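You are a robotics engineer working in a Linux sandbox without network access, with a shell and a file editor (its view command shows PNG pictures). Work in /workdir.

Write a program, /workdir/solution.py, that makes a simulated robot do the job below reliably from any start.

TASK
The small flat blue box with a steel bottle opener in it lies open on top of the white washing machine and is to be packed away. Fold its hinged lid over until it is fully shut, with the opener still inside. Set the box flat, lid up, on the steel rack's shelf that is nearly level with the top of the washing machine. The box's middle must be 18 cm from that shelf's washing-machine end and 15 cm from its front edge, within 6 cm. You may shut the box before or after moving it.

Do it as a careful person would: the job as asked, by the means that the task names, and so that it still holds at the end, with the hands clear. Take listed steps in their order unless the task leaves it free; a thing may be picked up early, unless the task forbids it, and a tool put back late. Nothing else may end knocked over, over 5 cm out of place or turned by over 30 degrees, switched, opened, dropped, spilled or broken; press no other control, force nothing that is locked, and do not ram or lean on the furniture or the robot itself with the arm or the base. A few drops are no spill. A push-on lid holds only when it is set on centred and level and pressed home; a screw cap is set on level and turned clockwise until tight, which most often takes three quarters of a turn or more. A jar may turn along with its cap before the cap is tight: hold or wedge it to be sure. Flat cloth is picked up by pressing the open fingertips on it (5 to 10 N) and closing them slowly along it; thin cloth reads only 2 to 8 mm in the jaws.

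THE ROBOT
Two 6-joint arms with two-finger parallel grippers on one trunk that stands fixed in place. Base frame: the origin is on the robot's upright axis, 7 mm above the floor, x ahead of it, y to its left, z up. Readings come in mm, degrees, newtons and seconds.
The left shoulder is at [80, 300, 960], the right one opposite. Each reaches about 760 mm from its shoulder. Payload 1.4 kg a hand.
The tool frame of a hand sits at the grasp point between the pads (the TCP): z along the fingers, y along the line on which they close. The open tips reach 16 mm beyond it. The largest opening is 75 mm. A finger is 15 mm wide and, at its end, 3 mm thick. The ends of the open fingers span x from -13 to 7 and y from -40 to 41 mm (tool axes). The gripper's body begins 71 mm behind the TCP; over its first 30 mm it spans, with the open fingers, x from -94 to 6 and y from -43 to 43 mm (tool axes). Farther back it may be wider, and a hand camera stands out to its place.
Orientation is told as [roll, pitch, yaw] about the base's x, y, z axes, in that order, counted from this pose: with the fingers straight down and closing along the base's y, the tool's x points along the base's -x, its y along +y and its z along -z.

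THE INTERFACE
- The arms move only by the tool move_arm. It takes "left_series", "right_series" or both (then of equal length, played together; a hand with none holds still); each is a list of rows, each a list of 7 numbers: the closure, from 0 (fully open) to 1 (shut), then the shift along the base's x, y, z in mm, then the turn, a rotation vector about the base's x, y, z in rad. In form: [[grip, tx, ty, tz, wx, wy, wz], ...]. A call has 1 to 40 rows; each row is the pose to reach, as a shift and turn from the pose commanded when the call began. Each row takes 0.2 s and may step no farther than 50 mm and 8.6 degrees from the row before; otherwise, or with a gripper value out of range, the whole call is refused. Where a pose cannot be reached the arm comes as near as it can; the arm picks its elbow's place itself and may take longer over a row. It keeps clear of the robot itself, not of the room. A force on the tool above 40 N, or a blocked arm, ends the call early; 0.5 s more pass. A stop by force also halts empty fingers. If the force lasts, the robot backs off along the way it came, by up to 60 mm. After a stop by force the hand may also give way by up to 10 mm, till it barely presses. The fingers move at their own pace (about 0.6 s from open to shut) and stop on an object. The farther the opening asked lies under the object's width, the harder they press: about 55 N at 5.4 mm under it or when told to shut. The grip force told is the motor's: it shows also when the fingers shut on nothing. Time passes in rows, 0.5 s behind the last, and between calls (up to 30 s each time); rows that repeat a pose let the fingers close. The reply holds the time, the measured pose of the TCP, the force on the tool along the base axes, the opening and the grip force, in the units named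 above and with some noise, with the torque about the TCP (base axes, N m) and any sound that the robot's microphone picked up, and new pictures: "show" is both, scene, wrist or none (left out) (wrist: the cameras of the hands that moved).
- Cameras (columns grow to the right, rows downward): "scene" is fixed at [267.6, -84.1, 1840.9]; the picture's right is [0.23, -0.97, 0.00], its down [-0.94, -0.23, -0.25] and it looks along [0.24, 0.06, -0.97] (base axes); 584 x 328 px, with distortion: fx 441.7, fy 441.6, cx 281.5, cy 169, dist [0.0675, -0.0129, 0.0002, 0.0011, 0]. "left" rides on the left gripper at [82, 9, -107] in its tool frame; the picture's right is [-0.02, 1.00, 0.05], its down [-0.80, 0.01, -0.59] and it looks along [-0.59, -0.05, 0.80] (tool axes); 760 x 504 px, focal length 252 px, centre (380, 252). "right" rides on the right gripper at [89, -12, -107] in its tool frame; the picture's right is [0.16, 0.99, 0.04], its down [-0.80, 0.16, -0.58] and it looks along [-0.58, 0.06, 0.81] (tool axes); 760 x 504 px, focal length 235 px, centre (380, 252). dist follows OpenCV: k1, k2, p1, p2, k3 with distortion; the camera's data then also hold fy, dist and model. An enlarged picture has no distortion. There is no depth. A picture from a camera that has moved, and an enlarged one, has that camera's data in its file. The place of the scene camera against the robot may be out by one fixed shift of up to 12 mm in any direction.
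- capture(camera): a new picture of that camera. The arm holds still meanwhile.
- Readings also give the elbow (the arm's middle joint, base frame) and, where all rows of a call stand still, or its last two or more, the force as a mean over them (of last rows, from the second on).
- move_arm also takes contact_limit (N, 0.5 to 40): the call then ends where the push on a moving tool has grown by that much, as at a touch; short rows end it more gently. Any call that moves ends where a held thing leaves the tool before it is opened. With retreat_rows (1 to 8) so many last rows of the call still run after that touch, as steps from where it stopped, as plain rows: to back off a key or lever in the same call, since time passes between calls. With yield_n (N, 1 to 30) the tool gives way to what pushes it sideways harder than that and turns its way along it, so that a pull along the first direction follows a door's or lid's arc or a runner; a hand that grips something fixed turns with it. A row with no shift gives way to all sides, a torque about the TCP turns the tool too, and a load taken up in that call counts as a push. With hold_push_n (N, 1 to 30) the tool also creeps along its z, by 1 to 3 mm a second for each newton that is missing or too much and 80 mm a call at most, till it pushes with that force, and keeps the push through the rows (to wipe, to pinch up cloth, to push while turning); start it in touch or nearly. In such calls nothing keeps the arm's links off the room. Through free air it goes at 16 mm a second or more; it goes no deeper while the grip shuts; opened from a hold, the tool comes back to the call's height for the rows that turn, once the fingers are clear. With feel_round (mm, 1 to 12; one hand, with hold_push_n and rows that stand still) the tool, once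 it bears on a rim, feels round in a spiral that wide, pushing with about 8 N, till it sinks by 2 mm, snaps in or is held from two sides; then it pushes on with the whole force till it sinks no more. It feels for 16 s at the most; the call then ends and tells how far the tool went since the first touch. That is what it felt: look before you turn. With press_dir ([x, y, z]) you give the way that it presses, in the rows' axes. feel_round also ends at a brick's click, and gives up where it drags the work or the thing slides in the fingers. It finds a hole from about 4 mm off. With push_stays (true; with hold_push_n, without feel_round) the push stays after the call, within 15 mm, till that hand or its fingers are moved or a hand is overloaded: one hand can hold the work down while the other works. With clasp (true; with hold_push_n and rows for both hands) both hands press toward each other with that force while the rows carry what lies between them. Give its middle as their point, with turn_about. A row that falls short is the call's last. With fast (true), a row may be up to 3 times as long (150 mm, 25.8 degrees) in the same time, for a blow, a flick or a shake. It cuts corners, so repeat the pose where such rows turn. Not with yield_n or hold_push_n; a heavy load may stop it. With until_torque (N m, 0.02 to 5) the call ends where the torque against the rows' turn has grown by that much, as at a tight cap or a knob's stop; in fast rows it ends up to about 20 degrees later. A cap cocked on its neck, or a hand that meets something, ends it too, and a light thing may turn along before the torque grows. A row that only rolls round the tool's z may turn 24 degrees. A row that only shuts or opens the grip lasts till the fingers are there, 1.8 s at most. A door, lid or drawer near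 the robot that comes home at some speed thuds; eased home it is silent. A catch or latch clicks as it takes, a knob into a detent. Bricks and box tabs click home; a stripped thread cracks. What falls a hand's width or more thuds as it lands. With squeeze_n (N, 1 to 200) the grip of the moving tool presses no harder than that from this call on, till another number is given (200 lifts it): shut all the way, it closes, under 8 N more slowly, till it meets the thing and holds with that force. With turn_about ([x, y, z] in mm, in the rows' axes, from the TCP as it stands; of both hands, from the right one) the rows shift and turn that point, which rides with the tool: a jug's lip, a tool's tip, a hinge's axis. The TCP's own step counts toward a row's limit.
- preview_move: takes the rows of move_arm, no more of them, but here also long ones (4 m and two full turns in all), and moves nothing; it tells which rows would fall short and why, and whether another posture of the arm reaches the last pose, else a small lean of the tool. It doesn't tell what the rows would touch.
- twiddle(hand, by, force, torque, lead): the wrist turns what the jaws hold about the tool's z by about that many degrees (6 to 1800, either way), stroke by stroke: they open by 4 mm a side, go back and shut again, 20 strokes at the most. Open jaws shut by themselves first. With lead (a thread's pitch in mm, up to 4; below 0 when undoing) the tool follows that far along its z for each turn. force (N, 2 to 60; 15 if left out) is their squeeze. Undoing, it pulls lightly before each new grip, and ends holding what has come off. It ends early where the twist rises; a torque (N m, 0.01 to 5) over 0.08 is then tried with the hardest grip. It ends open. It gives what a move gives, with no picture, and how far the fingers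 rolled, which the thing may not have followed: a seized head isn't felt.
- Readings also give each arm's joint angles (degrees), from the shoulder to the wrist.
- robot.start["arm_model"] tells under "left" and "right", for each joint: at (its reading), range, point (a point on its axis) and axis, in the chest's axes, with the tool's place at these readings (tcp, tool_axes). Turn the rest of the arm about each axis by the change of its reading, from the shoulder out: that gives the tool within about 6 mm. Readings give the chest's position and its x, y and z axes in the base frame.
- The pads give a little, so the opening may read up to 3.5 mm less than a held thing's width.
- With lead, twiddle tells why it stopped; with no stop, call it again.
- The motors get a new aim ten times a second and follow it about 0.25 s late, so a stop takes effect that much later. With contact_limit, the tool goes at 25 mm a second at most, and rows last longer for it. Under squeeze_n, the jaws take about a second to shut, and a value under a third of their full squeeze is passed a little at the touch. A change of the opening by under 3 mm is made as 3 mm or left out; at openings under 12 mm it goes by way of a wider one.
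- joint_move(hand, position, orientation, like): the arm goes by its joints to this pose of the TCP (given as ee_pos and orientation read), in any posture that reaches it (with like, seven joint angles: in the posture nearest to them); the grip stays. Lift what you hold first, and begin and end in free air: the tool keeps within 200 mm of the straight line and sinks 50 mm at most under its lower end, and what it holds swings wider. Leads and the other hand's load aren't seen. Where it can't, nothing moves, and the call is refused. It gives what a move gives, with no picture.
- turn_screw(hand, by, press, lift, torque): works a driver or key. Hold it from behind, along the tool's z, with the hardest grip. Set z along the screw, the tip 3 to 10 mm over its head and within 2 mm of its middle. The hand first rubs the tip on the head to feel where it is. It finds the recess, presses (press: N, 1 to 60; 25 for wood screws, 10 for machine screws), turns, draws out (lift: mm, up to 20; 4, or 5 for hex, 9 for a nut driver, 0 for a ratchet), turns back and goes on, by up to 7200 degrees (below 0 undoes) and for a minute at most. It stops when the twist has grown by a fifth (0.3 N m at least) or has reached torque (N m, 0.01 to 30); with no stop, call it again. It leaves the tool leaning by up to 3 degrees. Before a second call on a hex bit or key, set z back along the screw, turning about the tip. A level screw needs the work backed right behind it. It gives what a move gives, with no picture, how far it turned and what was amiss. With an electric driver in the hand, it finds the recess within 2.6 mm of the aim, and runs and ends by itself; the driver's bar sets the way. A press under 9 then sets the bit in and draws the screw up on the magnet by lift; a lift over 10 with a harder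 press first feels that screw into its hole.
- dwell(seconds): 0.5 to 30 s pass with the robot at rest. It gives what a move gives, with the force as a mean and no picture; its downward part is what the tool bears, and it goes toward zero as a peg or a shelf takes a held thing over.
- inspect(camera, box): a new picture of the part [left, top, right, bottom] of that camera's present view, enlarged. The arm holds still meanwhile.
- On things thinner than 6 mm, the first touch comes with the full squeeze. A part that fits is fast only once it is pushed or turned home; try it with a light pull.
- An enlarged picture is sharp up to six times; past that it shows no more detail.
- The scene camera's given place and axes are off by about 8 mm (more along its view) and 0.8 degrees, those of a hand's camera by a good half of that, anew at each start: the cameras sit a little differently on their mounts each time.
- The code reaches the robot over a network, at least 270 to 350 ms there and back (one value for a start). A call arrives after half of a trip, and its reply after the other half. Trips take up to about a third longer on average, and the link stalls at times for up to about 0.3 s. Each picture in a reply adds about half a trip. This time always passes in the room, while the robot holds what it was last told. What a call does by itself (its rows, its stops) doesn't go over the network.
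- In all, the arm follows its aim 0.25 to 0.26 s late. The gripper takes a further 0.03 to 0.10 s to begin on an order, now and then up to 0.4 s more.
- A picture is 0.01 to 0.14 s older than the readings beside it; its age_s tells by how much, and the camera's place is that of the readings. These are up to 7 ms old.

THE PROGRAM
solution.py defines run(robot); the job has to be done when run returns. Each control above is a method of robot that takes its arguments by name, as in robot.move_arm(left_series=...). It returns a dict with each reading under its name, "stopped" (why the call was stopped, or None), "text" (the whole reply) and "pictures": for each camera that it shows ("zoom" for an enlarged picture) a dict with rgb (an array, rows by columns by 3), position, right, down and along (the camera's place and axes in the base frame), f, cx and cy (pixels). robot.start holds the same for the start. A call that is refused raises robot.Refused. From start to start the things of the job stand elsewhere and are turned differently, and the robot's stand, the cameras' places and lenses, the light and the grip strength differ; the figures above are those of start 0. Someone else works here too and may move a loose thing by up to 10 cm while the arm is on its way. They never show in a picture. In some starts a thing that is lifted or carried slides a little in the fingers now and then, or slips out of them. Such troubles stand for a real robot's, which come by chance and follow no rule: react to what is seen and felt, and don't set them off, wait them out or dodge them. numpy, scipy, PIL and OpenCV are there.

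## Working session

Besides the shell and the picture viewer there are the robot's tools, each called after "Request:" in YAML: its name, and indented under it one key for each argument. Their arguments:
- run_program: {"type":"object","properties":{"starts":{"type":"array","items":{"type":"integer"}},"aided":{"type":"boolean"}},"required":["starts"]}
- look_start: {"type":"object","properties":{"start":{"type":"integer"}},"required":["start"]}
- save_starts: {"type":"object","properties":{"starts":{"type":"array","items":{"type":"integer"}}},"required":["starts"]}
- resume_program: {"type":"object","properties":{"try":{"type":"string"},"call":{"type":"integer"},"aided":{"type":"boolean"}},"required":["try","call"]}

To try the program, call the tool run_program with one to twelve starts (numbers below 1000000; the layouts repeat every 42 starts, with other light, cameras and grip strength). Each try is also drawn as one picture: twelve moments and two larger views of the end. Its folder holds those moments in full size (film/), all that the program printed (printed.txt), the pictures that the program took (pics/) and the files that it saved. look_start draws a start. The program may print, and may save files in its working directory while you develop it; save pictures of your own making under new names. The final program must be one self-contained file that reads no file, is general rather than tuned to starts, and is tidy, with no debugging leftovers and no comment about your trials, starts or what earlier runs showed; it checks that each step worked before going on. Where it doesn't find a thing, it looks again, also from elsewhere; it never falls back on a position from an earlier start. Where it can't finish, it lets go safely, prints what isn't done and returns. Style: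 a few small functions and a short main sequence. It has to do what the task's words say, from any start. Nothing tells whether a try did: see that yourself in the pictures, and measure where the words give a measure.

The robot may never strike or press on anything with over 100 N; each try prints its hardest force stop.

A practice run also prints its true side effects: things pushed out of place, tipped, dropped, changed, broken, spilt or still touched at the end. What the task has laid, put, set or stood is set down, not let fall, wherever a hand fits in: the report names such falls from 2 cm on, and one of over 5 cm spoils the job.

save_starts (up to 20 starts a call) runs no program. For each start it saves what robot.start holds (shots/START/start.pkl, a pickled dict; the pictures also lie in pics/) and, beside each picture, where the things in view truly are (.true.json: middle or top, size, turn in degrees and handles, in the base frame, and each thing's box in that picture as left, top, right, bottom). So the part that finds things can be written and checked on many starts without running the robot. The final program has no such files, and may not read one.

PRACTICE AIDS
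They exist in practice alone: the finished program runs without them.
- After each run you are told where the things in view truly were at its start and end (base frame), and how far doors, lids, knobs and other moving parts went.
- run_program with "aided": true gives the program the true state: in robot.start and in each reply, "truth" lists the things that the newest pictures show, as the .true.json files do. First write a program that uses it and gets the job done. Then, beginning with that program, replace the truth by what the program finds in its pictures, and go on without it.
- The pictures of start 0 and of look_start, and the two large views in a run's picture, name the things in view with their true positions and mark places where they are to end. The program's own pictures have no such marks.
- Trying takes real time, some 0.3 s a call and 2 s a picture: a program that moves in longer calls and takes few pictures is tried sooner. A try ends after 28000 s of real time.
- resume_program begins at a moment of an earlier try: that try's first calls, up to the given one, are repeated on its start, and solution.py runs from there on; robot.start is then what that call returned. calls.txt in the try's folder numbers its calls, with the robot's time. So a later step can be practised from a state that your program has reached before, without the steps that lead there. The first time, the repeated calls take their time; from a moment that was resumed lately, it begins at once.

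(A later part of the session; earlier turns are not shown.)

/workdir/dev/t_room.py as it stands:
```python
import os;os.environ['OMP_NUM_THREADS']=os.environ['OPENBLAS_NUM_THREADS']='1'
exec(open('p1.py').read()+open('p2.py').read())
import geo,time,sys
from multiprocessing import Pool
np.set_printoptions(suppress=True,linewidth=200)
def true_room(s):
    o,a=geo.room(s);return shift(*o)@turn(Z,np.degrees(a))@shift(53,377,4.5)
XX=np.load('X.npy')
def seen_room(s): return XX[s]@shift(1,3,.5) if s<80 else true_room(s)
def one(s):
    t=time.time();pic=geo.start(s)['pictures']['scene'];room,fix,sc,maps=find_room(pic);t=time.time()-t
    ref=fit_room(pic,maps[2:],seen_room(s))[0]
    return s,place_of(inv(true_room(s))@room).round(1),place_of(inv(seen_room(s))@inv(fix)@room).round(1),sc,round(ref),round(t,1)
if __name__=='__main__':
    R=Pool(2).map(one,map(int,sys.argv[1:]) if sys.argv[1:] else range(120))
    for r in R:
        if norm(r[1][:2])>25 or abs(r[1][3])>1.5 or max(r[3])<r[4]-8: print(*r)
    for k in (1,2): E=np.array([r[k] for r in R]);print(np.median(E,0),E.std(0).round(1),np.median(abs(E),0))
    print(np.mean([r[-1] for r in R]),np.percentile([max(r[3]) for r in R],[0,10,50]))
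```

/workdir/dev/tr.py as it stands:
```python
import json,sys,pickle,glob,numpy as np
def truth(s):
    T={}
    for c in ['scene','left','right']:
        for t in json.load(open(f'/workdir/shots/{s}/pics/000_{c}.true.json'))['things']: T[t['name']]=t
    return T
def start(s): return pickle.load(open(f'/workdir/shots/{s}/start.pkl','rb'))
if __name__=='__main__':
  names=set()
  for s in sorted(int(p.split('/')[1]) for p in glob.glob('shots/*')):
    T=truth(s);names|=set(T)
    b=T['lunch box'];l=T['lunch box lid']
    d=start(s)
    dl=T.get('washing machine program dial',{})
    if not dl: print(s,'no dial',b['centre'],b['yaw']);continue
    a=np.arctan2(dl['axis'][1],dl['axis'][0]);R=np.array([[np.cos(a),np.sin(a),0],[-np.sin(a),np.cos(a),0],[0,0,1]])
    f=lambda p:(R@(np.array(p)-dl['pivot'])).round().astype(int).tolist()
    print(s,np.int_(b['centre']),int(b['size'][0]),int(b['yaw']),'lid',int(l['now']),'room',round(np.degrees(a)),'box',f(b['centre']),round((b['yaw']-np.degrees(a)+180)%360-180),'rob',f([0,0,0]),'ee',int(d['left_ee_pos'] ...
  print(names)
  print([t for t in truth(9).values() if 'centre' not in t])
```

```bash
cd /workdir/dev && cat p2b.py p3.py
```

```text
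def blue_outline(picture, room):
    """The sharp edges of the deep blue patches over the washing machine and the shelf."""
    colour = np.log(cv2.GaussianBlur(np.float32(picture["rgb"]), (0, 0), 0.8) + 10)
    blue = colour[..., 2] - colour[..., :2].mean(-1)
    blue -= np.median(blue[blue < np.percentile(blue, 25) + 0.15])
    mask = cv2.dilate(np.uint8(cv2.blur(blue, (3, 3)) > 0.43), np.ones((9, 9))) * (blue > 0.3)
    _, labels, stats, middles = cv2.connectedComponentsWithStats(
        cv2.morphologyEx(mask, cv2.MORPH_OPEN, np.ones((3, 3))))
    spots = apply(inv(room), picture["position"] + rays(picture, middles) * np.arange(150, 1500, 20)[:, None, None])
    areas = stats[:, cv2.CC_STAT_AREA] * (abs(spots - [220, -50, 130]) < [300, 600, 130]).all(-1).any(0)
    areas[0] = 0
    if areas.max() < 150:
        raise Setback("the box is not in view")
    mask = np.uint8(areas[labels] > areas.max() / 8)
    pixels = np.concatenate(cv2.findContours(mask, cv2.RETR_EXTERNAL, cv2.CHAIN_APPROX_NONE)[0])
    pixels = pixels[((pixels > 1) & (pixels < np.array(mask.shape[::-1]) - 2)).all(-1)]
    step = cv2.morphologyEx(blue, cv2.MORPH_GRADIENT, np.ones((5, 5)))[pixels[:, 1], pixels[:, 0]]
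    pixels = pixels[step > np.percentile(step, 80) / 3]
    return pixels[::len(pixels) // 300 + 1].astype(float)


def shell(*rings):
    """Points on a tray with round corners; each ring is its inset and its height."""
    angles = np.radians(grid((0, 90, 180, 270), np.linspace(1, 89, 5)).sum(1))
    out = np.c_[np.cos(angles), np.sin(angles)]
    centres = np.sign(out) * [HALF_LENGTH - CORNER, HALF_WIDTH - CORNER]
    loops = [np.c_[centres + out * (CORNER - inset), 0 * angles + z] for inset, z in rings]
    return np.concatenate([along(np.r_[loop, loop[:1]], np.arange(64) / 64) for loop in loops])


SHELLS = shell((10, 0), (8, 2), (0, RIM)), shell((0, RIM + 1), (0, 58), (4, 68), (14, TOP))


class Outline:
    """What a picture shows of the box."""

    def __init__(self, picture, room):
        self.picture, self.pixels = picture, blue_outline(picture, room)
        self.pixels = self.pixels[self.outside(picture["fingers"]) > 8]
        if len(self.pixels) < 30:
            raise Setback("the box is hidden")

    def centred(self, box):
        """The box, slid level till it shows in the middle of the outline."""
        eye, height = self.picture["position"], box.pose[Z, 3] + RIM

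        def spot(pixels):
            ray = rays(self.picture, (pixels.min(0) + pixels.max(0)) / 2)
            return eye + ray * (height - eye[Z]) / min(ray[Z], -0.01)

        box = replace(box, pose=shift(*(spot(self.pixels) - box.pose[:3, 3])[:2], 0) @ box.pose)
        off = spot(self.pixels) - spot(project(self.picture, np.concatenate(box.points(*SHELLS))))
        return replace(box, pose=shift(*off) @ box.pose)

    def outside(self, solids):
        """By how many pixels each pixel lies outside the silhouette of convex solids."""
        distance = np.full(len(self.pixels), 999.)
        for points in solids:
            points = points[(points - self.picture["position"]) @ self.picture["along"] > 15]
            if len(points) > 9:
                hull = project(self.picture, points)
                hull = hull[cv2.convexHull(np.float32(hull), returnPoints=False)[:, 0]]
                normals = (np.roll(hull, -1, 0) - hull)[:, ::-1] * [1, -1]
                normals /= norm(normals, axis=1, keepdims=True)
                distance = np.minimum(distance, (self.pixels @ normals.T - (normals * hull).sum(1)).max(1))
        return distance

    def offsets(self, box):
        """How far each pixel lies outside the box's silhouette, roughly in mm."""
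        scale = norm(box.pose[:3, 3] - self.picture["position"]) / self.picture["f"]
        return (self.outside(box.points(*SHELLS)) + 0.6) * min(1.5, scale)

    def misfit(self, box):
        return np.sqrt(abs(self.offsets(box))).mean()


@dataclass
class Sighting:
    box: Box
    error: np.ndarray   # the last camera's
    match: float        # the share of the blue outlines that lies on the box's
    stray: float        # the share that lies well outside it

    @property
    def score(self):
        return self.match - self.stray


def fit_box(outlines, guess, spread):
    """Fits the box to outlines. spread: how far x, y, z, yaw, size and lid may be from the guess."""
    def sight(x):
        change = x[:6] * spread
        box = Box(level(place_of(guess.pose) + change[:4]), guess.size + change[4], guess.lid + change[5])
        errors = [camera_error(o.picture, e) for o, e in zip(outlines, x[6:].reshape(-1, 6))]
        offsets = [o.offsets(replace(box, pose=error @ box.pose)) for o, error in zip(outlines, errors)]
        return box, errors[-1], np.concatenate(offsets)

    def costs(x, reach):
        off = sight(x)[2]
        return np.r_[off / np.hypot(1, off / np.where(off > 0, reach, reach / 3)), (2 + reach / 4) * x]

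    x = np.zeros(6 + 6 * len(outlines))
    for reach in (40, 12, 4):
        x = least_squares(costs, x, args=(reach,), max_nfev=8, ftol=3e-3).x
    box, error, off = sight(x)
    return Sighting(box, error, np.mean(abs(off) < 2), np.mean(off > 9))


def best_sighting(outlines, guesses):
    """The best fit from these guesses, and its lead over all that are unlike it."""
    fits = [fit_box(outlines, guess, [99, 99, 4, 30, 0.05, 3]) for guess in guesses]
    best = max(fits, key=attrgetter("score"))
    return best, best.score - max([fit.score for fit in fits if not fit.box.is_like(best.box)], default=0)


def search_box(outlines, room, last):
    """Finds the box wherever it stands and however it is turned. Shut, it looks alike from both
    sides, so then its hinge is taken to face as it did when last seen."""
    guesses = []
    for height, lid, yaw in grid((0, MACHINE_TOP), (2, 75, WIDE_OPEN), range(0, 360, 15)):
        box = Box(level([0, 0, room[Z, 3] + height, yaw]), 1.03, lid)
        boxes = [outline.centred(box) for outline in outlines]
        supported = ((inv(room) @ boxes[0].pose)[Y, 3] + 40) * (1 if height else -1) < 30
        if supported and (lid > 2 or last and last.pose[:, Y] @ box.pose[:, Y] > 0):
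            guesses.append((sum(o.misfit(b) for o, b in zip(outlines, boxes)), boxes[0]))
    guesses.sort(key=itemgetter(0))
    return best_sighting(outlines, [guess for _, guess in guesses[:12]])


def track_box(outline, last, doubt):
    """Finds the box where it was last, or else within a hand's breadth of that."""
    sighting = fit_box([outline], last, [doubt, doubt, 3, doubt / 3, 0.002, 2])
    if sighting.score > 0.75:
        return sighting
    moves = level(grid(range(-105, 106, 35), range(-105, 106, 35), 0, (-20, 0, 20)))
    guesses = sorted((replace(last, pose=last.pose @ move) for move in moves), key=outline.misfit)
    moved = max((fit_box([outline], guess, [36, 36, 3, 12, 0.002, 2]) for guess in guesses[:5]), key=attrgetter("score"))
    return moved if moved.score > sighting.score + 0.1 else sighting

# ---------------------------------------------------------------- the arms and their elbow room

SIDES = {"left": 1, "right": -1}
TCP = np.array([44, 0, 166.3])
LIMITS = np.array([[-148, -88, 24, -88, -88, -118], [148, 118, 175, 88, 88, 118]])
STIFFNESS = np.array([80, 80, 80, 20, 10, 10])      # of the joints, N m per rad
PARKED = np.array([100, -10, 120, 60, 0, 0])        # for the left arm
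TUCKED = np.concatenate([grid(range(-100, 101, 20), -50, 130, 60, 60 * s, -45 * s) for s in (-1, 1)])
TRUNK = np.array([                                  # as the left arm has it
    [[-70, -420, 0], [180, 420, 893]],              # the plate that bears the arms
    [[-60, -30, 0], [0, 30, 1600]],                 # the neck
    [[-120, -130, 1420], [80, 130, 1700]],          # the head
    [[-60, -700, 0], [130, -200, 1350]]], float)    # the other arm, parked

# Balls (x, y, z, radius) that fill the upper arm, the forearm, the wrist and the hand.
LINK_BALLS = [
    np.r_[grid(0, 0, (60, 130), 48), grid(0, (-14, 14), 195, 42), grid(0, (-32, 32), 264, 43)],
    np.r_[grid(-55, (-22, 22), 50, 43), grid(-60, (-15, 15), 110, 41), grid(-60, (-9, 9), (160, 210), 38)],
    np.array([[0, 18, 0, 36], [0, -18, 0, 36], [-35, 0, 35, 34], [-66, 0, 74, 38]]),
    np.r_[grid(-44, 0, (-175, -125), 36), grid((-76, -44, -12), (-30, 30), -85, 24),
          [[94, 0, -116, 28], [50, 0, -114, 14], [20, 0, -114, 14]]]]


def finger_balls(openings):
    """Balls that fill the fingers at one opening, or at each of several."""
    return np.concatenate([grid(x, np.outer((-1, 1), np.divide(openings, 2) + r).ravel(), z, r)
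                           for x, z, r in ((-5, 2, 1), ((-5, -35), -25, 6), ((-12, -38, -64), -55, 13))])


def joints_of(side, reply):
    first, second, _, *others = reply[side + "_joint angles"]
    return (np.r_[first, second, others] - [0, 0, 0, 0, 90, 0]) * np.where([1, 0, 0, 0, 1, 1], -SIDES[side], 1)


def links(side, joints):
    q = np.moveaxis(joints, -1, 0)
    upper = shift(60, 300 * SIDES[side], 960) @ turn(Z, q[0]) @ shift(20, 0, 0) @ turn(Y, q[1])
    fore = upper @ shift(0, 0, 264) @ turn(Y, q[2])
    wrist = fore @ shift(-60, 0, 245) @ turn(Y, q[3])
    return upper, fore, wrist, wrist @ shift(0, 0, 74) @ turn(X, q[4]) @ turn(Z, q[5]) @ shift(*TCP)


def tool_pose(side, joints):
    return links(side, joints)[-1]


def joints_for(side, tool):
    """The joint angles for a pose of the tool; nan where it is too far."""
    x, y, z = np.moveaxis((tool @ shift(*-TCP))[..., :3, 3] - [60, 300 * SIDES[side], 960], -1, 0)
    yaw = np.arctan2(y, x)
    tool = turn(Z, -np.degrees(yaw)) @ tool
    pitch = np.arctan2(tool[..., X, Z], tool[..., Z, Z])
    out, up = np.hypot(x, y) - 20 - 74 * np.sin(pitch), z - 74 * np.cos(pitch)
    upper, fore = 264, np.hypot(60, 245)
    cosine = (out ** 2 + up ** 2 - upper ** 2 - fore ** 2) / (2 * upper * fore)
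    bend = np.arccos(np.where(abs(cosine) < 1, cosine, np.nan))
    shoulder = np.arctan2(out, up) - np.arctan2(fore * np.sin(bend), upper + fore * cosine)
    elbow = bend + np.arctan2(60, 245)
    roll, twist = -np.arcsin(tool[..., Y, Z].clip(-1, 1)), np.arctan2(tool[..., Y, X], tool[..., Y, Y])
    return wrap(np.degrees(np.stack([yaw, shoulder, elbow, pitch - shoulder - elbow, roll, twist], -1)))


def corner_distance(*gaps):
    """The distance from a solid, given the distances from its faces."""
    gaps = np.array(gaps)
    return norm(gaps.clip(0), axis=0) + gaps.max(0).clip(None, 0)


def block_distance(points, blocks):
    points = np.float32(np.moveaxis(points, -1, 0)).copy()
    return np.min([corner_distance(*(np.maximum(a - p, p - b) for p, a, b in zip(points, *block)))
                   for block in np.float32(blocks)], 0)


def box_distance(points, box, hollow=False):
    """The distance from the box's two trays, the base and the lid; below 0 inside them."""
    nearest = np.inf
    for pose, floor in ((box.pose, 0), (box.lid_pose(), TOP)):
        x, y, z = np.moveaxis(apply(inv(pose), points) / box.size, -1, 0)
        out = corner_distance(abs(x) - HALF_LENGTH + CORNER, abs(y) - HALF_WIDTH + CORNER) - CORNER
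        beyond = abs(z - (floor + RIM) / 2) - abs(floor - RIM) / 2
        walls = np.minimum(np.hypot(out, beyond.clip(0)), np.hypot(out.clip(0), z - floor))
        nearest = np.minimum(nearest, walls if hollow else corner_distance(out, beyond))
    return nearest * box.size


def nearness(gap):
    """1 at a touch, 0.3 at 10 mm and 0.03 at 45 mm."""
    return (1 + gap.clip(0) / 20) ** -3 - gap.clip(None, 0) / 7


def arm_risk(room, side, joints, opening, box=None):
    """How near postures come to touching anything, to a joint's stop, or to having the wrist right
    above the shoulder, where the arm could spin round. From 1 on they won't do."""
    margin = np.minimum(joints - LIMITS[0], LIMITS[1] - joints) * [2, 2, 1, 2, 2, 2]
    risk, valid = np.full(joints.shape[:-1], 99.), (margin > -10).all(-1)
    frames = links(side, joints[valid])
    balls = LINK_BALLS + [finger_balls(opening)]
    centres = np.concatenate([apply(frames[min(i, 3)], b[:, :3]) for i, b in enumerate(balls)], -2)
    gap = np.minimum(block_distance(apply(inv(room), centres), OBSTACLES),
                     block_distance(centres * [1, SIDES[side], 1], TRUNK))
    own = block_distance(apply(inv(frames[0]), centres[:, 16:]), [[[-50, -50, -70], [50, 50, 264]]])
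    gap[:, 16:] = np.minimum(gap[:, 16:], own)
    if box:
        gap = np.minimum(gap, box_distance(centres, box))
    ahead = 20 + np.sin(np.radians(joints[valid][:, 1:4].cumsum(1) - [0, 14, 0])) @ [264, 252, 74]
    gaps = np.c_[gap - np.concatenate(balls)[:, 3], margin[valid], ahead - 60]
    risk[valid] = norm(nearness(gaps), 3, axis=-1)
    return risk


def box_risk(room, box):
    """How near a box, or each of an array of them, comes to touching the furniture or the robot."""
    points = np.concatenate(box.points(*(shell[::5] for shell in SHELLS)), -2)
    gap = np.minimum(block_distance(apply(inv(room), points), OBSTACLES), block_distance(points, TRUNK))
    post = box_distance(apply(room, grid(*POST, range(0, 400, 25))), box) - 21
    return nearness(np.minimum(gap.min(-1) - 8, post.min(-1) - 25))


# ---------------------------------------------------------------- planning

LIFT = shift(-15, 0, 40)    # from standing to being carried
STANDOFF = 65       # how far from its work a hand stops to look
FALLS_SHUT = 50     # an angle from which the lid sinks by itself
STAYS_OPEN = 95     # and one from which it can't
FINGERTIPS = np.array([-3, 0, 16])


@dataclass
class Grasp:
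    on_lid: bool
    point: tuple        # on the box at size 1
    axes: np.ndarray    # the tool's

    @property
    def opening(self):
        return 75 if self.on_lid else 44

    @property
    def effort(self):
        """The cost of a carry; held by the lid and off its middle, the box tends to turn in the jaws."""
        return 1 + abs(self.point[X]) / 150 if self.on_lid else 1.1

    def tool(self, box, back=0):
        """The tool's pose at the box, or drawn back from it."""
        frame = box.lid_pose() if self.on_lid else box.pose
        return frame @ shift(*np.multiply(self.point, box.size)) @ self.axes @ shift(0, 0, -back)

    def fits(self, box):
        balls = np.r_[LINK_BALLS[-1], finger_balls(self.opening)]
        centres = apply(self.tool(box), balls[:, :3])
        gaps = np.minimum(box_distance(centres, box, hollow=True), centres[:, Z] - box.pose[Z, 3])
        return (gaps > balls[:, 3] + 8).all()


def all_grasps():
    """Pinches of the base's sloping walls, and grips across the lid's thickness."""
    walls = [(False, (x * s, y, 28), turn(Z, way * s) @ turn(X, 187)) for s in (-1, 1)
             for x, y, way in ((55, -64, 0), (99, -25, 90), (99, 5, 90))]
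    edges = [(True, (x, y, 57), turn(Z, way) @ turn(X, -90)) for x, y, way in (
        (-77, -15, -90), (-70, -35, -45), (-45, -42, 0), (0, -42, 0), (45, -42, 0), (70, -35, 45), (77, -15, 90))]
    return [Grasp(on_lid, point, axes @ turn(Y, pitch) @ turn(Z, flip)) for on_lid, point, axes in walls + edges
            for pitch, flip in grid((-45, -35, -20, 0, 20, 35, 45), (0, 180))]


def lifted(box):
    return Box(LIFT @ box.pose, box.size, WIDE_OPEN)


def left_of_post(room, side, joints, box):
    """Whether the arm passes left of the post on its way to the box."""
    chain = np.array([(inv(room) @ frame)[..., :2, 3] for frame in (*links(side, joints), box.pose)])
    chain = (chain - POST) @ [1, 1j]
    return np.angle(chain[1:] * chain[:-1].conj()).sum(0) < 0


@dataclass
class Stroke:
    risk: float
    side: str
    tools: np.ndarray


def plan_stroke(room, boxes, points, tip=FINGERTIPS):
    """The best way to lead a tip, given in the shut hand's frame, from a little way back through
    points, while the box is as in boxes. points has a row for each stage, a column for each choice."""
    pitch, roll, twist = grid(range(90, 181, 15), range(-60, 61, 30), range(-90, 91, 30)).T
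    strokes = []
    for side, sign in SIDES.items():
        x, y, _ = points[0].mean(0) - [60, 300 * sign, 0]
        axes = turn(Z, np.degrees(np.arctan2(y, x))) @ turn(Y, pitch) @ turn(X, roll) @ turn(Z, twist)
        tools = [(shift(*stage.T)[:, None] @ axes @ shift(*-tip)).reshape(-1, 4, 4) for stage in points]
        tools = np.array([tools[0] @ shift(0, 0, -50), *tools])
        risk = np.max([arm_risk(room, side, joints, 0, box)
                       for joints, box in zip(joints_for(side, tools), [boxes[0], *boxes])], 0)
        best = np.argmin(risk + 0.2 * tools[0, :, Z, Z])
        strokes.append(Stroke(risk[best], side, tools[:, best]))
    return min(strokes, key=attrgetter("risk"))


def plan_swing(room, box, angle):
    """A stroke that pushes the lid over to an angle, from which it goes on by its own weight."""
    lead, y, z = (20, -36, TOP) if angle < box.lid else (-18, -45, RIM)
    angles = np.linspace(box.lid + lead, angle, 4)
    points = [apply(replace(box, lid=a).lid_pose(), grid((-60, 0, 60), y, z) * box.size) for a in angles]
    return plan_stroke(room, [replace(box, lid=a - lead) for a in angles], points)


def plan_reopening(room, box):
    """A stroke up the box's front, which catches a fallen lid by its rim and lifts it over."""
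    stages = [(0, -95, 28), (0, -62, 28), *grid(np.linspace(8, STAYS_OPEN, 5), -45, RIM)]
    points = [apply(replace(box, lid=a).lid_pose(), grid((-50, 50), y, z) * box.size) for a, y, z in stages]
    ahead = [replace(box, pose=box.pose @ shift(0, y + 95, 0), lid=a) for a, y, _ in stages]
    return plan_stroke(room, ahead, points)


def plan_press(room, box):
    """A stroke down to just above the folded lid, by its catch."""
    return plan_stroke(room, [replace(box, lid=0)], [apply(box.pose, grid((-30, 0, 30), -42, TOP + 15) * box.size)])


def shutting_risk(room, box):
    return max(plan_swing(room, box, FALLS_SHUT).risk, plan_press(room, box).risk)


def shortest_way(nodes, risk_of, spread):
    """The cheapest chain of straight moves from the first node to the second."""
    lengths = norm((nodes - nodes[:, None]) / spread, axis=-1)
    a, b = np.nonzero(np.triu(lengths <= np.sort(lengths)[:, :10].max(1), 1) | (np.arange(len(nodes)) < 2))
    costs = np.zeros_like(lengths)
    costs[a, b] = lengths[a, b] * (1 + 20 * risk_of(np.linspace(nodes[a], nodes[b], 16)).mean(0)) + 1e-3
    after, chain = dijkstra(costs, directed=False, indices=1, return_predecessors=True)[1], [0]
    while chain[-1] != 1:
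        chain.append(after[chain[-1]])
    return nodes[chain]


def relaxed(path, risk_of, spread):
    """The path pulled taut and away from all that it comes near."""
    def whole(x):
        return np.r_[path[:1], x.reshape(-1, len(spread)) * spread, path[-1:]]

    def cost(x):
        steps = np.diff(whole(x) / spread, axis=0)
        risk = 3 * risk_of(whole(x)[1:-1, None] + 1e-3 * np.r_[[0 * spread], np.diag(spread)])
        slope = (risk[:, 1:] - risk[:, :1]) / 1e-3 - 2 * tension * np.diff(steps, axis=0)
        return tension * (steps ** 2).sum() + risk[:, 0].sum(), slope.ravel()

    tension = 4 * len(path) / (1 + norm(np.diff(path / spread, axis=0), axis=1).sum()) ** 1.5
    x = (path[1:-1] / spread).ravel()
    return whole(minimize(cost, x, jac=True, method="L-BFGS-B", options={"maxfun": 80}).x)


def find_route(start, end, risk_of, spread, detours=()):
    """A clear path between two postures or places. spread is how far each coordinate may stray
    from the straight way, and detours are more points to try."""
    spread = np.array(spread, float)
    for count in (0, 40, 150, 400):
        nodes = np.linspace(start, end, 8 * count) + RNG.normal(size=(8 * count, len(spread))) * spread
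        nodes = np.array([start, end, *detours[:count], *RNG.permutation(nodes[risk_of(nodes) < 0.5])[:count]])
        path = along(shortest_way(nodes, risk_of, spread), np.linspace(0, 1, 40), spread)
        path = relaxed(path, risk_of, spread)
        risk = risk_of(np.linspace(path[:-1], path[1:], 4)).max(0)
        at_the_ends = np.maximum(np.minimum.accumulate(risk), np.minimum.accumulate(risk[::-1])[::-1])
        if (risk < np.maximum(0.2 + count / 1000, at_the_ends + 0.1)).all():
            return path
    raise Setback("there is no clear way for the arm")


def plan_carry(room, side, grasp, box, target):
    """Postures that carry the box, level, from above where it stands to above its target."""
    def carried(places):
        boxes = Box(level(places), box.size, WIDE_OPEN)
        return boxes, joints_for(side, grasp.tool(boxes))

    def risk_of(places):
        boxes, joints = carried(places)
        return arm_risk(room, side, joints, 20) + box_risk(room, boxes)

    ends = np.array([place_of(lifted(b).pose) for b in (box, target)])
    held = inv(grasp.tool(lifted(box))) @ lifted(box).pose
    direct = tool_pose(side, np.linspace(*carried(ends)[1], 20)) @ held
    ends[:, 3] = np.unwrap([place_of(pose)[3] for pose in direct], period=360)[[0, -1]]
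    return carried(find_route(*ends, risk_of, [130, 100, 40, 30]))[1]


def price(risk):
    """What a risk costs, where one more leg of the way costs about 1."""
    return np.where(risk < 1, risk + 5 * risk ** 2, np.inf)


@dataclass
class Leg:
    cost: float     # with all that follows
    side: str
    grasp: Grasp
    target: Box
    path: np.ndarray = None


class Transfers:
    """For each place where the box can stand, what it takes to get it from there to the goal.
    A leg of the way is made with one hand and one grasp. A hold is that hand and grasp, with the
    arm passing either right or left of the post."""

    def __init__(self, room, size):
        yaws = range(-180, 180, 15)
        goals = grid(GOAL[X] + [0, -12, 12], GOAL[Y] + [0, -12, 12], 0, yaws)
        places = np.r_[goals, grid(range(70, 400, 45), range(70, 300, 45), 0, yaws),
                       grid(range(30, 400, 45), range(-330, -149, 45), MACHINE_TOP, yaws)]
        self.room, self.boxes = room, Box(room @ level(places), size, WIDE_OPEN)
        self.grips = [(side, grasp) for side in SIDES for grasp in all_grasps()
                      if grasp.fits(Box(np.eye(4), size, WIDE_OPEN))]
        self.effort = np.array([grasp.effort + np.where(np.eye(2), 0, self.round_the_post(side))
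                                for side, grasp in self.grips])
        self.costs = self.costs_at(self.boxes) + price(box_risk(room, lifted(self.boxes)))
        shutting = [shutting_risk(room, Box(pose, size, WIDE_OPEN)) for pose in self.boxes.pose[:len(yaws)]]
        self.to_go = np.full(len(places), np.inf)
        self.to_go[:len(goals)] = price(np.resize(shutting, len(goals))) + norm(goals[:, :3] - GOAL, axis=1) / 80
        for _ in range(3):
            onward = (self.effort + (self.costs + self.to_go).min(-1)[:, None]).min(-1)
            self.to_go = np.minimum(self.to_go, (self.costs + onward[..., None]).min((0, 1)))

    def round_the_post(self, side):
        """The extra cost of carrying the box round the front of the post."""
        return 0.8 if norm(self.room[:2, 3] - [60, 300 * SIDES[side]]) > 400 else np.inf

    def costs_at(self, box):
        """For each hold, the cost of taking up or setting down the box."""
        risks = []
        for side, grasp in self.grips:
            joints = joints_for(side, np.array([grasp.tool(box), grasp.tool(box, STANDOFF), grasp.tool(lifted(box))]))
            risk = arm_risk(self.room, side, joints, grasp.opening).max(0)
            left = left_of_post(self.room, side, joints[0], box)
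            risks.append([np.where(left, np.inf, risk), np.where(left, risk, np.inf)])
        return price(np.array(risks))

    def next_legs(self, box):
        """The legs that can begin where the box stands, the best first."""
        legs = []
        for (side, grasp), taking, effort, setting in zip(self.grips, self.costs_at(box), self.effort, self.costs):
            if taking.min() < np.inf and grasp.fits(box) and (grasp.on_lid or box.lid > STAYS_OPEN):
                for costs in taking.min() + effort[taking.argmin(), :, None] + setting + self.to_go:
                    target = replace(self.boxes, pose=self.boxes.pose[costs.argmin()])
                    legs.append(Leg(costs.min(), side, grasp, target))
        return sorted((leg for leg in legs if leg.cost < np.inf), key=attrgetter("cost"))
```

```bash
cd /workdir/dev && cat p4.py plog.py
```

```text
# ---------------------------------------------------------------- acting

BRISK, STEADY, SLOW = 36, 20, 12    # top speeds, in mm a row
BOX_WEIGHT = 2.5                    # N


class Arm:
    def __init__(self, robot, side):
        self.robot, self.side, self.reply = robot, side, robot.start
        self.aim, self.opening, self.clicked = self.joints, 75, False
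        self.misread = np.eye(4)    # the hand's pose as it is read, in the true hand's frame

    @property
    def joints(self):
        return joints_of(self.side, self.reply)

    @property
    def tool(self):
        return tool_pose(self.side, self.joints)

    @property
    def width(self):
        return self.reply[self.side + "_gripper_width"]

    def send(self, postures):
        postures = np.clip(postures, LIMITS[0] + 1, LIMITS[1] - 1)
        start, tools = tool_pose(self.side, self.aim), tool_pose(self.side, postures)
        turns = Rotation.from_matrix((tools @ inv(start))[:, :3, :3]).as_rotvec()
        rows = np.c_[np.full(len(tools), 1 - self.opening / 75), (tools - start)[:, :3, 3], turns]
        self.reply, self.aim = self.robot.move_arm(**{self.side + "_series": rows.tolist()}), postures[-1]
        self.clicked |= "click" in str(self.reply.get("heard"))
        log_move(self, postures)  #D
        if self.reply["stopped"] or "out of reach" in self.reply["text"]:
            self.aim = self.joints
            raise Setback(f"the {self.side} arm stopped short ({self.reply['stopped'] or 'out of reach'})")

    def follow(self, path, speed):
        """Goes along a path of postures, easing in and out of every call."""
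        path = along(np.r_[[self.aim], path], np.linspace(0, 1, 500))
        steps = norm(np.diff(tool_pose(self.side, path), axis=0) * [200, 200, 200, 1], axis=(1, 2))
        lengths = np.r_[0, np.cumsum(np.maximum(steps, 5 * abs(np.diff(path, axis=0)).max(1)))]
        calls = int(1.6 * lengths[-1] / speed / 38) + 1
        rows = int(1.6 * lengths[-1] / speed / calls) + 2
        eased = np.sin(np.linspace(0, np.pi / 2, rows + 1)[1:]) ** 2
        for call in range(calls):
            self.send(np.transpose([np.interp((call + eased) / calls * lengths[-1], lengths, q) for q in path.T]))

    def settle(self, posture, within=3):
        """Aims beyond a posture till the soft joints are there."""
        for _ in range(4):
            if "leant on" in self.reply["text"]:
                raise Setback(f"the {self.side} arm touches something")
            if norm((self.tool - tool_pose(self.side, posture)) * [60, 60, 60, 1]) < within:
                break
            self.follow([posture + (self.aim - self.joints).clip(-8, 8)], SLOW)

    def posture_for(self, tool):
        """The readings at which the hand truly has this pose, as nearly as the joints allow."""
        def miss(joints):
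            return ((tool_pose(self.side, joints) - tool @ self.misread) * [30, 30, 30, 1]).ravel()
        guess, (low, high) = joints_for(self.side, tool), LIMITS + [[2], [-2]]
        guess = np.where(np.isnan(guess), self.joints, guess).clip(low + 1, high - 1)
        return least_squares(miss, guess, bounds=(low, high)).x

    def reach(self, tool):
        posture = self.posture_for(tool)
        self.follow([posture], SLOW)
        self.settle(posture)

    def grip(self, opening):
        self.opening = opening
        self.send([self.aim] * 4)

    def let_go(self, opening):
        """Relaxes, opens and draws straight back."""
        self.follow([self.joints], SLOW)
        self.grip(opening)
        tool = self.tool @ inv(self.misread)
        self.follow([self.posture_for(tool @ shift(0, 0, -back)) for back in (STANDOFF / 2, STANDOFF)], SLOW)

    def strain(self, postures, point, force):
        """How far beyond postures to aim, so that a point of the hand pulls upward with a force."""
        def height(joints):
            return (tool_pose(self.side, joints) @ shift(*point))[..., Z, 3] / 1000
        postures = np.asarray(postures)[..., None, :]
        levers = (height(postures + np.eye(6)) - height(postures)) / np.radians(1)
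        return np.degrees(force * levers / STIFFNESS)


class Job:
    """The robot and what it knows of the room and the box."""

    def __init__(self, robot):
        self.robot, self.arms = robot, {side: Arm(robot, side) for side in SIDES}
        (_, self.room, self.scene_error), *_ = find_room(robot.start)
        self.box, self.tried = None, []
        with suppress(Setback):
            self.box = search_box([self.scene_outline(robot.start, "scene")], self.room, None)[0].box
        log_room(self)  #D

    def scene_outline(self, reply, camera):
        """The outline in a picture of the scene camera, set right by what the room has shown."""
        picture, fix = shot(reply, camera), inv(self.scene_error)
        picture.update({name: fix[:3, :3] @ picture[name] for name in ("right", "down", "along")},
                       position=apply(fix, picture["position"])[0], errors=picture["errors"] / 2)
        return Outline(picture, self.room)

    def hand_outline(self, side):
        return Outline(shot({**self.arms[side].reply, **self.robot.capture(camera=side)}, side), self.room)

    def travel(self, side, posture, opening):
        arm = self.arms[side]
        sweep, arm.opening = np.unique(np.linspace(arm.opening, opening, 3)), opening
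        path = find_route(arm.joints, posture, lambda joints: arm_risk(self.room, side, joints, sweep, self.box),
                          [30, 35, 40, 40, 30, 40], TUCKED)
        arm.follow(path[1:], BRISK)

    def park(self, *sides):
        for side in sides:
            parked = PARKED * [SIDES[side], 1, 1, 1, 1, 1]
            if norm(self.arms[side].aim - parked) > 10:
                self.travel(side, parked, self.arms[side].opening)

    def bring(self, side, tool, opening):
        """Brings one hand to a pose, with the other arm out of the way."""
        self.park(*SIDES.keys() - {side})
        self.travel(side, joints_for(side, tool), opening)
        return self.arms[side]

    def latched(self):
        return any(arm.clicked for arm in self.arms.values())

    def off_goal(self):
        return norm((inv(self.room) @ self.box.pose)[:3, 3] - GOAL)


def scene_close_up(job):
    """The box's outline in an enlarged scene picture."""
    outline = job.scene_outline(job.robot.capture(camera="scene"), "scene")
    corners = outline.pixels.min(0) - 40, outline.pixels.max(0) + 40
    frame = np.clip(corners, 0, outline.picture["rgb"].shape[1::-1]).astype(int)
    return job.scene_outline(job.robot.inspect(camera="scene", box=frame.ravel().tolist()), "zoom")


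def look_from_afar(job, spot):
    view = plan_stroke(job.room, [job.box], spot[None, None], tip=np.array([0, 0, 200]))
    if view.risk >= 1:
        raise Setback("no hand can look there")
    job.bring(view.side, view.tools[0], 0)
    return job.hand_outline(view.side)


def find_box(job):
    """Looks for the box with the scene camera and a hand's, from more places if need be."""
    job.park(*SIDES)
    outlines, spots = [], list(apply(job.room, np.array([GOAL + [0, 0, 70], [110, -240, 140], [220, -40, 110]])))
    if job.box:
        spots.insert(0, job.box.pose[:3, 3] + [0, 0, 70])
    with suppress(Setback):
        outlines.append(scene_close_up(job))
        sighting, lead = search_box(outlines, job.room, job.box)
        log_box(job, f"scene lead {lead:.2f}", sighting)  #D
        if sighting.match > 0.7:
            job.box = sighting.box
            spots.insert(0, job.box.pose[:3, 3] + [0, 0, 70])
    for spot in spots:
        with suppress(Setback):
            sighting, lead = search_box([look_from_afar(job, spot)] + outlines, job.room, job.box)
            log_box(job, f"afar lead {lead:.2f}", sighting)  #D
            if sighting.score > 0.55 and lead > 0.1:
                job.box = sighting.box
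                return
    raise Setback("the box is not to be found")


def look_closely(job, arm, doubt=12):
    """Finds the box in the camera of a hand next to it. doubt: by how much it may be off."""
    last, sighting = job.box, track_box(job.hand_outline(arm.side), job.box, doubt)
    log_box(job, "close", sighting)  #D
    if sighting.score < 0.38:
        raise Setback("the box doesn't look as it should")
    job.box, arm.misread = sighting.box, inv(arm.tool) @ sighting.error @ arm.tool
    if not job.box.is_like(last):
        raise Setback("the box has moved")


def begin_stroke(job, stroke):
    """Brings the shut hand to a stroke's start. Gives the arm and the poses for the box as it is."""
    if stroke.risk >= 1.5:
        raise Setback("the lid is out of reach")
    planned = job.box.pose
    arm = job.bring(stroke.side, stroke.tools[0], 0)
    look_closely(job, arm)
    return arm, job.box.pose @ inv(planned) @ stroke.tools


def swing_lid(job, stroke, ends_at):
    arm, tools = begin_stroke(job, stroke)
    arm.reach(tools[1])
    path = [arm.posture_for(tool) for tool in tools]
    arm.follow(path[2:], SLOW)
    arm.follow(path[-2:-5:-1], STEADY)
    job.box = replace(job.box, lid=ends_at)
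    look_closely(job, arm)


def press_lid(job):
    """Presses the folded lid harder and harder till its catch clicks."""
    arm, (above, near) = begin_stroke(job, plan_press(job.room, job.box))
    arm.reach(near)
    touch = arm.posture_for(shift(0, 0, -15) @ near)
    arm.follow([touch + arm.strain(touch, FINGERTIPS, -4)], SLOW)
    touch = arm.joints
    with suppress(Setback):
        for force in range(8, 45, 4):
            if not job.latched():
                arm.follow([touch + arm.strain(touch, FINGERTIPS, -force)], STEADY)
                log("force", force) if job.latched() else 0  #D
    arm.follow([touch, arm.posture_for(above)], STEADY)
    if not job.latched():
        raise Setback("the catch has not clicked")
    job.box = replace(job.box, lid=0)
    look_closely(job, arm)


def choose_leg(job, legs):
    """The best leg for which there is a clear path; rather not with a grasp that has been tried."""
    for leg in sorted(legs, key=lambda leg: leg.cost + 0.3 * job.tried.count((leg.side, leg.grasp.point)))[:12]:
        with suppress(Setback):
            leg.path = plan_carry(job.room, leg.side, leg.grasp, job.box, leg.target)
            job.tried.append((leg.side, leg.grasp.point))
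            log_leg(job, leg)  #D
            return leg
    raise Setback("no grasp gets the box to its place")


def holds(arm, grasp):
    return 20 < arm.width < 40 if grasp.on_lid else 0.8 < arm.width < 10


def check_grip(arm, grasp):
    if not holds(arm, grasp):
        raise Setback("the box is not in the jaws")


def convey(job, arm, leg):
    """Grips the box, carries it to the leg's target and lowers it till it stands.
    Where the arm is stopped on the way, it puts the box back."""
    grasp, start = leg.grasp, replace(job.box, lid=WIDE_OPEN)
    held = inv(grasp.tool(start)) @ start.pose
    middle = apply(held, np.array([0, 25, 50]))[0]
    path = np.array([arm.posture_for(tool) for tool in tool_pose(leg.side, leg.path)])
    aims = path + arm.strain(path, middle, BOX_WEIGHT)
    arm.grip(0)
    check_grip(arm, grasp)
    log_true(job, "gripped", job.box)  #D
    try:
        arm.follow([arm.posture_for(grasp.tool(start)), aims[0]], SLOW)
        arm.settle(path[0], 6)
        check_grip(arm, grasp)
        log_true(job, "lifted", lifted(job.box), arm, path[0])  #D
        arm.follow(aims[2:], STEADY)
        log_true(job, "over", lifted(leg.target), arm, path[-1])  #D
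        check_grip(arm, grasp)
        job.box = leg.target
    except Setback:
        arm.grip(0)
        job.box = replace(start, pose=inv(LIFT) @ arm.tool @ held)
        check_grip(arm, grasp)
        arm.follow(aims[norm(path - arm.joints, axis=1).argmin()::-1], STEADY)
        job.box = start
    down = arm.posture_for(grasp.tool(job.box))
    arm.follow([down + arm.strain(down, middle, -1)], SLOW)
    log_true(job, "down", job.box, arm, down)  #D


def carry_box(job, leg):
    """Takes the box one leg of its way."""
    arm = job.bring(leg.side, leg.grasp.tool(job.box, STANDOFF), leg.grasp.opening)
    look_closely(job, arm)
    try:
        arm.reach(leg.grasp.tool(job.box, STANDOFF / 2))
        look_closely(job, arm)
        arm.reach(leg.grasp.tool(job.box))
        convey(job, arm, leg)
    finally:
        arm.let_go(leg.grasp.opening)
    look_closely(job, arm, doubt=30)


def move_box(job):
    """Does the next thing that gets the box nearer to its place."""
    transfers = Transfers(job.room, job.box.size)
    legs = transfers.next_legs(job.box)
    if job.box.lid < STAYS_OPEN:
        stroke = plan_swing(job.room, job.box, STAYS_OPEN)
        later = transfers.next_legs(replace(job.box, lid=WIDE_OPEN))
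        if later and later[0].cost + price(stroke.risk) + 0.1 < (legs[0].cost if legs else np.inf):
            return swing_lid(job, stroke, WIDE_OPEN)
    carry_box(job, choose_leg(job, legs))


def fold_lid(job):
    swing_lid(job, plan_swing(job.room, job.box, FALLS_SHUT), 2)


def reopen_lid(job):
    swing_lid(job, plan_reopening(job.room, job.box), WIDE_OPEN)


def next_step(job):
    """The step to take next; None once the box is shut."""
    if job.box.lid > FALLS_SHUT:
        return fold_lid if job.off_goal() < 30 and shutting_risk(job.room, job.box) < 1.5 else move_box
    if not job.latched():
        return press_lid if job.off_goal() < 50 else reopen_lid


def run(robot):
    robot = log_robot(robot)  #D
    job, step = Job(robot), find_box
    for _ in range(24):
        try:
            log("STEP", step.__name__)  #D
            step(job)
            step = next_step(job)
            step = log_step(job, step)  #D
        except Setback as setback:
            print(f"Looking again: {setback}.")
            if log_setback(setback): return  #D
            step = find_box
        if not step:
            break
    with suppress(Setback):
        job.park(*SIDES)
    print("Not done" if step else "Done")


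# ---- dev logging
np.set_printoptions(suppress=True, linewidth=220, precision=1)
LOG = open("log.txt", "w")
STATE = {}
def log(*a): print(*a, file=LOG, flush=True)
class LogRobot:
    def __init__(self, r): self.r = r; self.start = r.start; self.Refused = r.Refused; self.n = 0; self.see(r.start)
    def see(self, r):
        for t in r.get("truth") or []: STATE[t["name"]] = t
    def __getattr__(self, name):
        def f(**k):
            r = getattr(self.r, name)(**k); self.n += 1; self.see(r); STATE["n"] = self.n; STATE["t"] = r.get("time", STATE.get("t"))
            return r
        return f
def log_robot(r): return LogRobot(r)
def tbox():
    b = STATE.get("lunch box")
    if not b: return None
    k = max(b["size"]) / 204
    return Box(level([*b["centre"][:2], b["centre"][2] - 21 * k, b["yaw"]]), k, STATE["lunch box lid"]["now"])
def terr(box):
    t = tbox()
    if t is None: return ""
    d = place_of(box.pose) - place_of(t.pose); d[3] = wrap(d[3])
    return f"ERR {d} size {100*(box.size-t.size):.1f} lid {box.lid-t.lid:.1f} tilt {STATE['lunch box'].get('tilt')}"
import pickle
DUMP = open("dump.pkl", "wb")
def log_setback(s):
    log("SETBACK", str(s)[:120]); STATE["sb"] = STATE.get("sb", 0) + 1
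    return STATE["sb"] >= 4
def log_move(arm, rows):
    r = arm.reply
    pickle.dump((STATE["n"], arm.side, rows, arm.joints, arm.opening, tbox() and vars(tbox()), arm.width, STATE.get('lunch box', {}).get('tilt'), r.get('heard')), DUMP); DUMP.flush()
    extra = [l for l in r["text"].splitlines() if not l.startswith(("left_", "right_", "time", "chest", "truth", "left joints", "right joints", "stop", "heard"))]
    log(f"  {STATE['n']} t{r['time']:.0f} {arm.side[0]} n{len(rows)} lag {(arm.tool - tool_pose(arm.side, arm.aim))[:3, 3]} dq {arm.joints - arm.aim} F {np.array(r[arm.side + '_wrist_force']).round()} w {arm.width}", r.get("heard", ""), (r["stopped"] or "")[:110], str(extra)[:300] if extra else "")
def log_room(job): log("room", place_of(job.room), "box", job.box and (place_of(inv(job.room) @ job.box.pose), terr(job.box)))
def log_box(job, tag, s):
    log(STATE.get("n"), tag, place_of(inv(job.room) @ s.box.pose), f"size {s.box.size:.3f} lid {s.box.lid:.0f} match {s.match:.2f} stray {s.stray:.2f}", terr(s.box))
def log_leg(job, l): log("LEG", l.side, "lid" if l.grasp.on_lid else "wall", np.array(l.grasp.point), f"{l.cost:.2f}", place_of(inv(job.room) @ l.target.pose), "q", joints_for(l.side, l.grasp.tool(job.box)))
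def log_true(job, tag, box, arm=None, q=None):
    if tbox() is not None and tag in ("lifted", "over"):
        job.robot.capture(camera=arm.side)
    log(STATE.get("n"), tag, terr(box), "" if arm is None else (arm.tool - tool_pose(arm.side, q))[:3, 3])
def log_step(job, step): return step
```

```bash
cd /workdir/dev; ls ../runs | tail -12; cat t_room3.py; cat geo.py; grep -v '^  ' ../runs/023_start167/log.txt | ./lg | head; ls ../runs/023_start167 ../runs/023_start167/pics | head -40; ls ../shots | wc -l
```

```text
022_start156
022_start157
022_start158
023_start159
023_start160
023_start161
023_start162
023_start163
023_start164
023_start165
023_start166
023_start167
exec(open('t_room.py').read().split("def one")[0])
import pickle
def one(s):
    t=time.time();best,sc,views=find_room(geo.start(s)['pictures']);t=time.time()-t
    ref=fit_room(views,true_room(s))
    return s,place_of(inv(true_room(s))@best[1]).round(1),sc,place_of(inv(true_room(s))@ref[1]).round(1),round(ref[0]),t,best
if __name__=='__main__':
    R=Pool(2).map(one,map(int,sys.argv[1:]) if sys.argv[1:] else range(120));pickle.dump(R,open('R.pkl','wb'))
    for r in R:
        m=r[1]
        if sys.argv[1:] or norm(m[:2])>18 or abs(m[3])>1.3 or r[4]>max(r[2])+25: print(*r[:5])
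    for k in (1,3): e=np.array([r[k] for r in R]);print(np.median(e,0).round(1),e.std(0).round(1),np.median(abs(e-np.median(e,0)),0).round(1))
    print(np.mean([r[5] for r in R]),np.percentile([max(r[2]) for r in R],[0,10,50]))
import numpy as np,cv2
from tr import *
def rz(a): return np.array([[np.cos(a),-np.sin(a),0],[np.sin(a),np.cos(a),0],[0,0,1]])
KEYS=[('washing machine program dial','pivot'),('washing machine soap drawer','centre'),('washing machine power button','centre'),('washing machine start button','centre'),('blue hot box upper catch','pivot'),('hire rack lower shelf','top'),('washing machine door','centre'),('tumble dryer water tank','centre')]
REF={}
def marks(T): return {n:np.array(T[n][k]) for n,k in KEYS if n in T}
def fit(M):
    ns=[n for n in M if n in REF];A=np.array([REF[n] for n in ns]);B=np.array([M[n] for n in ns])
    a=A-A.mean(0);b=B-B.mean(0)
    y=np.arctan2((a[:,0]*b[:,1]-a[:,1]*b[:,0]).sum(),(a[:,:2]*b[:,:2]).sum())
    return B.mean(0)-rz(y)@A.mean(0),y
def _init():
    acc={}
    for s in range(60):
        T=truth(s);d=T['washing machine program dial'];a=np.arctan2(d['axis'][1],d['axis'][0])
        for n,p in marks(T).items(): acc.setdefault(n,[]).append(rz(-a)@(p-d['pivot']))
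    for n in acc: REF[n]=np.mean(acc[n],0)
_init()
_c={}
def room(s):
    s%=42
    if s not in _c:
        M=marks(truth(s))
        if s<18: M.update(marks(truth(s+42)))
        _c[s]=fit(M)
    return _c[s]
def proj(c,P):
    d=P-c['position'];z=d@c['along'];x=d@c['right']/z;y=d@c['down']/z
    if c.get('dist') is not None:
        k1,k2,p1,p2,k3=c['dist'];r=np.minimum(x*x+y*y,2);g=1+k1*r+k2*r*r
        x,y=x*g+2*p1*x*y+p2*(r+2*x*x),y*g+p1*(r+2*y*y)+2*p2*x*y
    u=np.stack([c['cx']+c['f']*x,c['cy']+c.get('fy',c['f'])*y],-1);u[z<10]=-1e4
    return u
if __name__=='__main__':
    print({k:v.round(1) for k,v in REF.items()})
    from mont import mont
    S=[start(s) for s in range(60)]
    G=[]
    for d in S:
        g=cv2.cvtColor(d['pictures']['scene']['rgb'],cv2.COLOR_RGB2GRAY).astype(np.float32);G.append(g/np.percentile(g,90)*220)
    def plane(P):
        st=[]
        for s in range(60):
            o,a=room(s);u=proj(S[s]['pictures']['scene'],P@rz(a).T+o).astype(np.float32)
            st.append(cv2.remap(G[s],u[...,0],u[...,1],1,borderValue=float('nan')))
        return np.nan_to_num(np.nanmedian(st,0)).clip(0,255).astype(np.uint8)
    X,Y=np.meshgrid(np.arange(800,-200,-2.),np.arange(900,-500,-2.),indexing='ij')
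    ims=[]
    for z in (74,4,480,540):
        im=cv2.cvtColor(plane(np.stack([X,Y,X*0+z],-1)),cv2.COLOR_GRAY2BGR)
        for x in range(-100,800,100): cv2.putText(im,str(x),(0,(800-x)//2),0,.4,(0,255,255));im[(800-x)//2,::6]=(0,255,255)
        for y in range(-400,900,100): cv2.putText(im,str(y),((900-y)//2,10),0,.4,(0,255,255));im[::6,(900-y)//2]=(0,255,255)
        ims.append(im)
    cv2.imwrite('m1.png',mont(ims,2))
room [770 -113 776 5] box None
STEP find_box
SETBACK the left arm stopped short (stopped in row 10 (left hand): the arm was blocked (forearm on something outside); the comma
STEP find_box
SETBACK the left arm stopped short (stopped in row 9 (left hand): the arm was blocked (forearm on something outside); the comman
STEP find_box
SETBACK the left arm stopped short (stopped in row 9 (left hand): the arm was blocked (forearm on something outside); the comman
STEP find_box
SETBACK the left arm stopped short (stopped in row 9 (left hand): the arm was blocked (forearm on something outside); the comman
../runs/023_start167:
calls.txt
dump.pkl
film
film.png
log.txt
pics
printed.txt
solution.py

../runs/023_start167/pics:
000_left.json
000_left.png
000_right.json
000_right.png
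000_scene.json
000_scene.png
120
```

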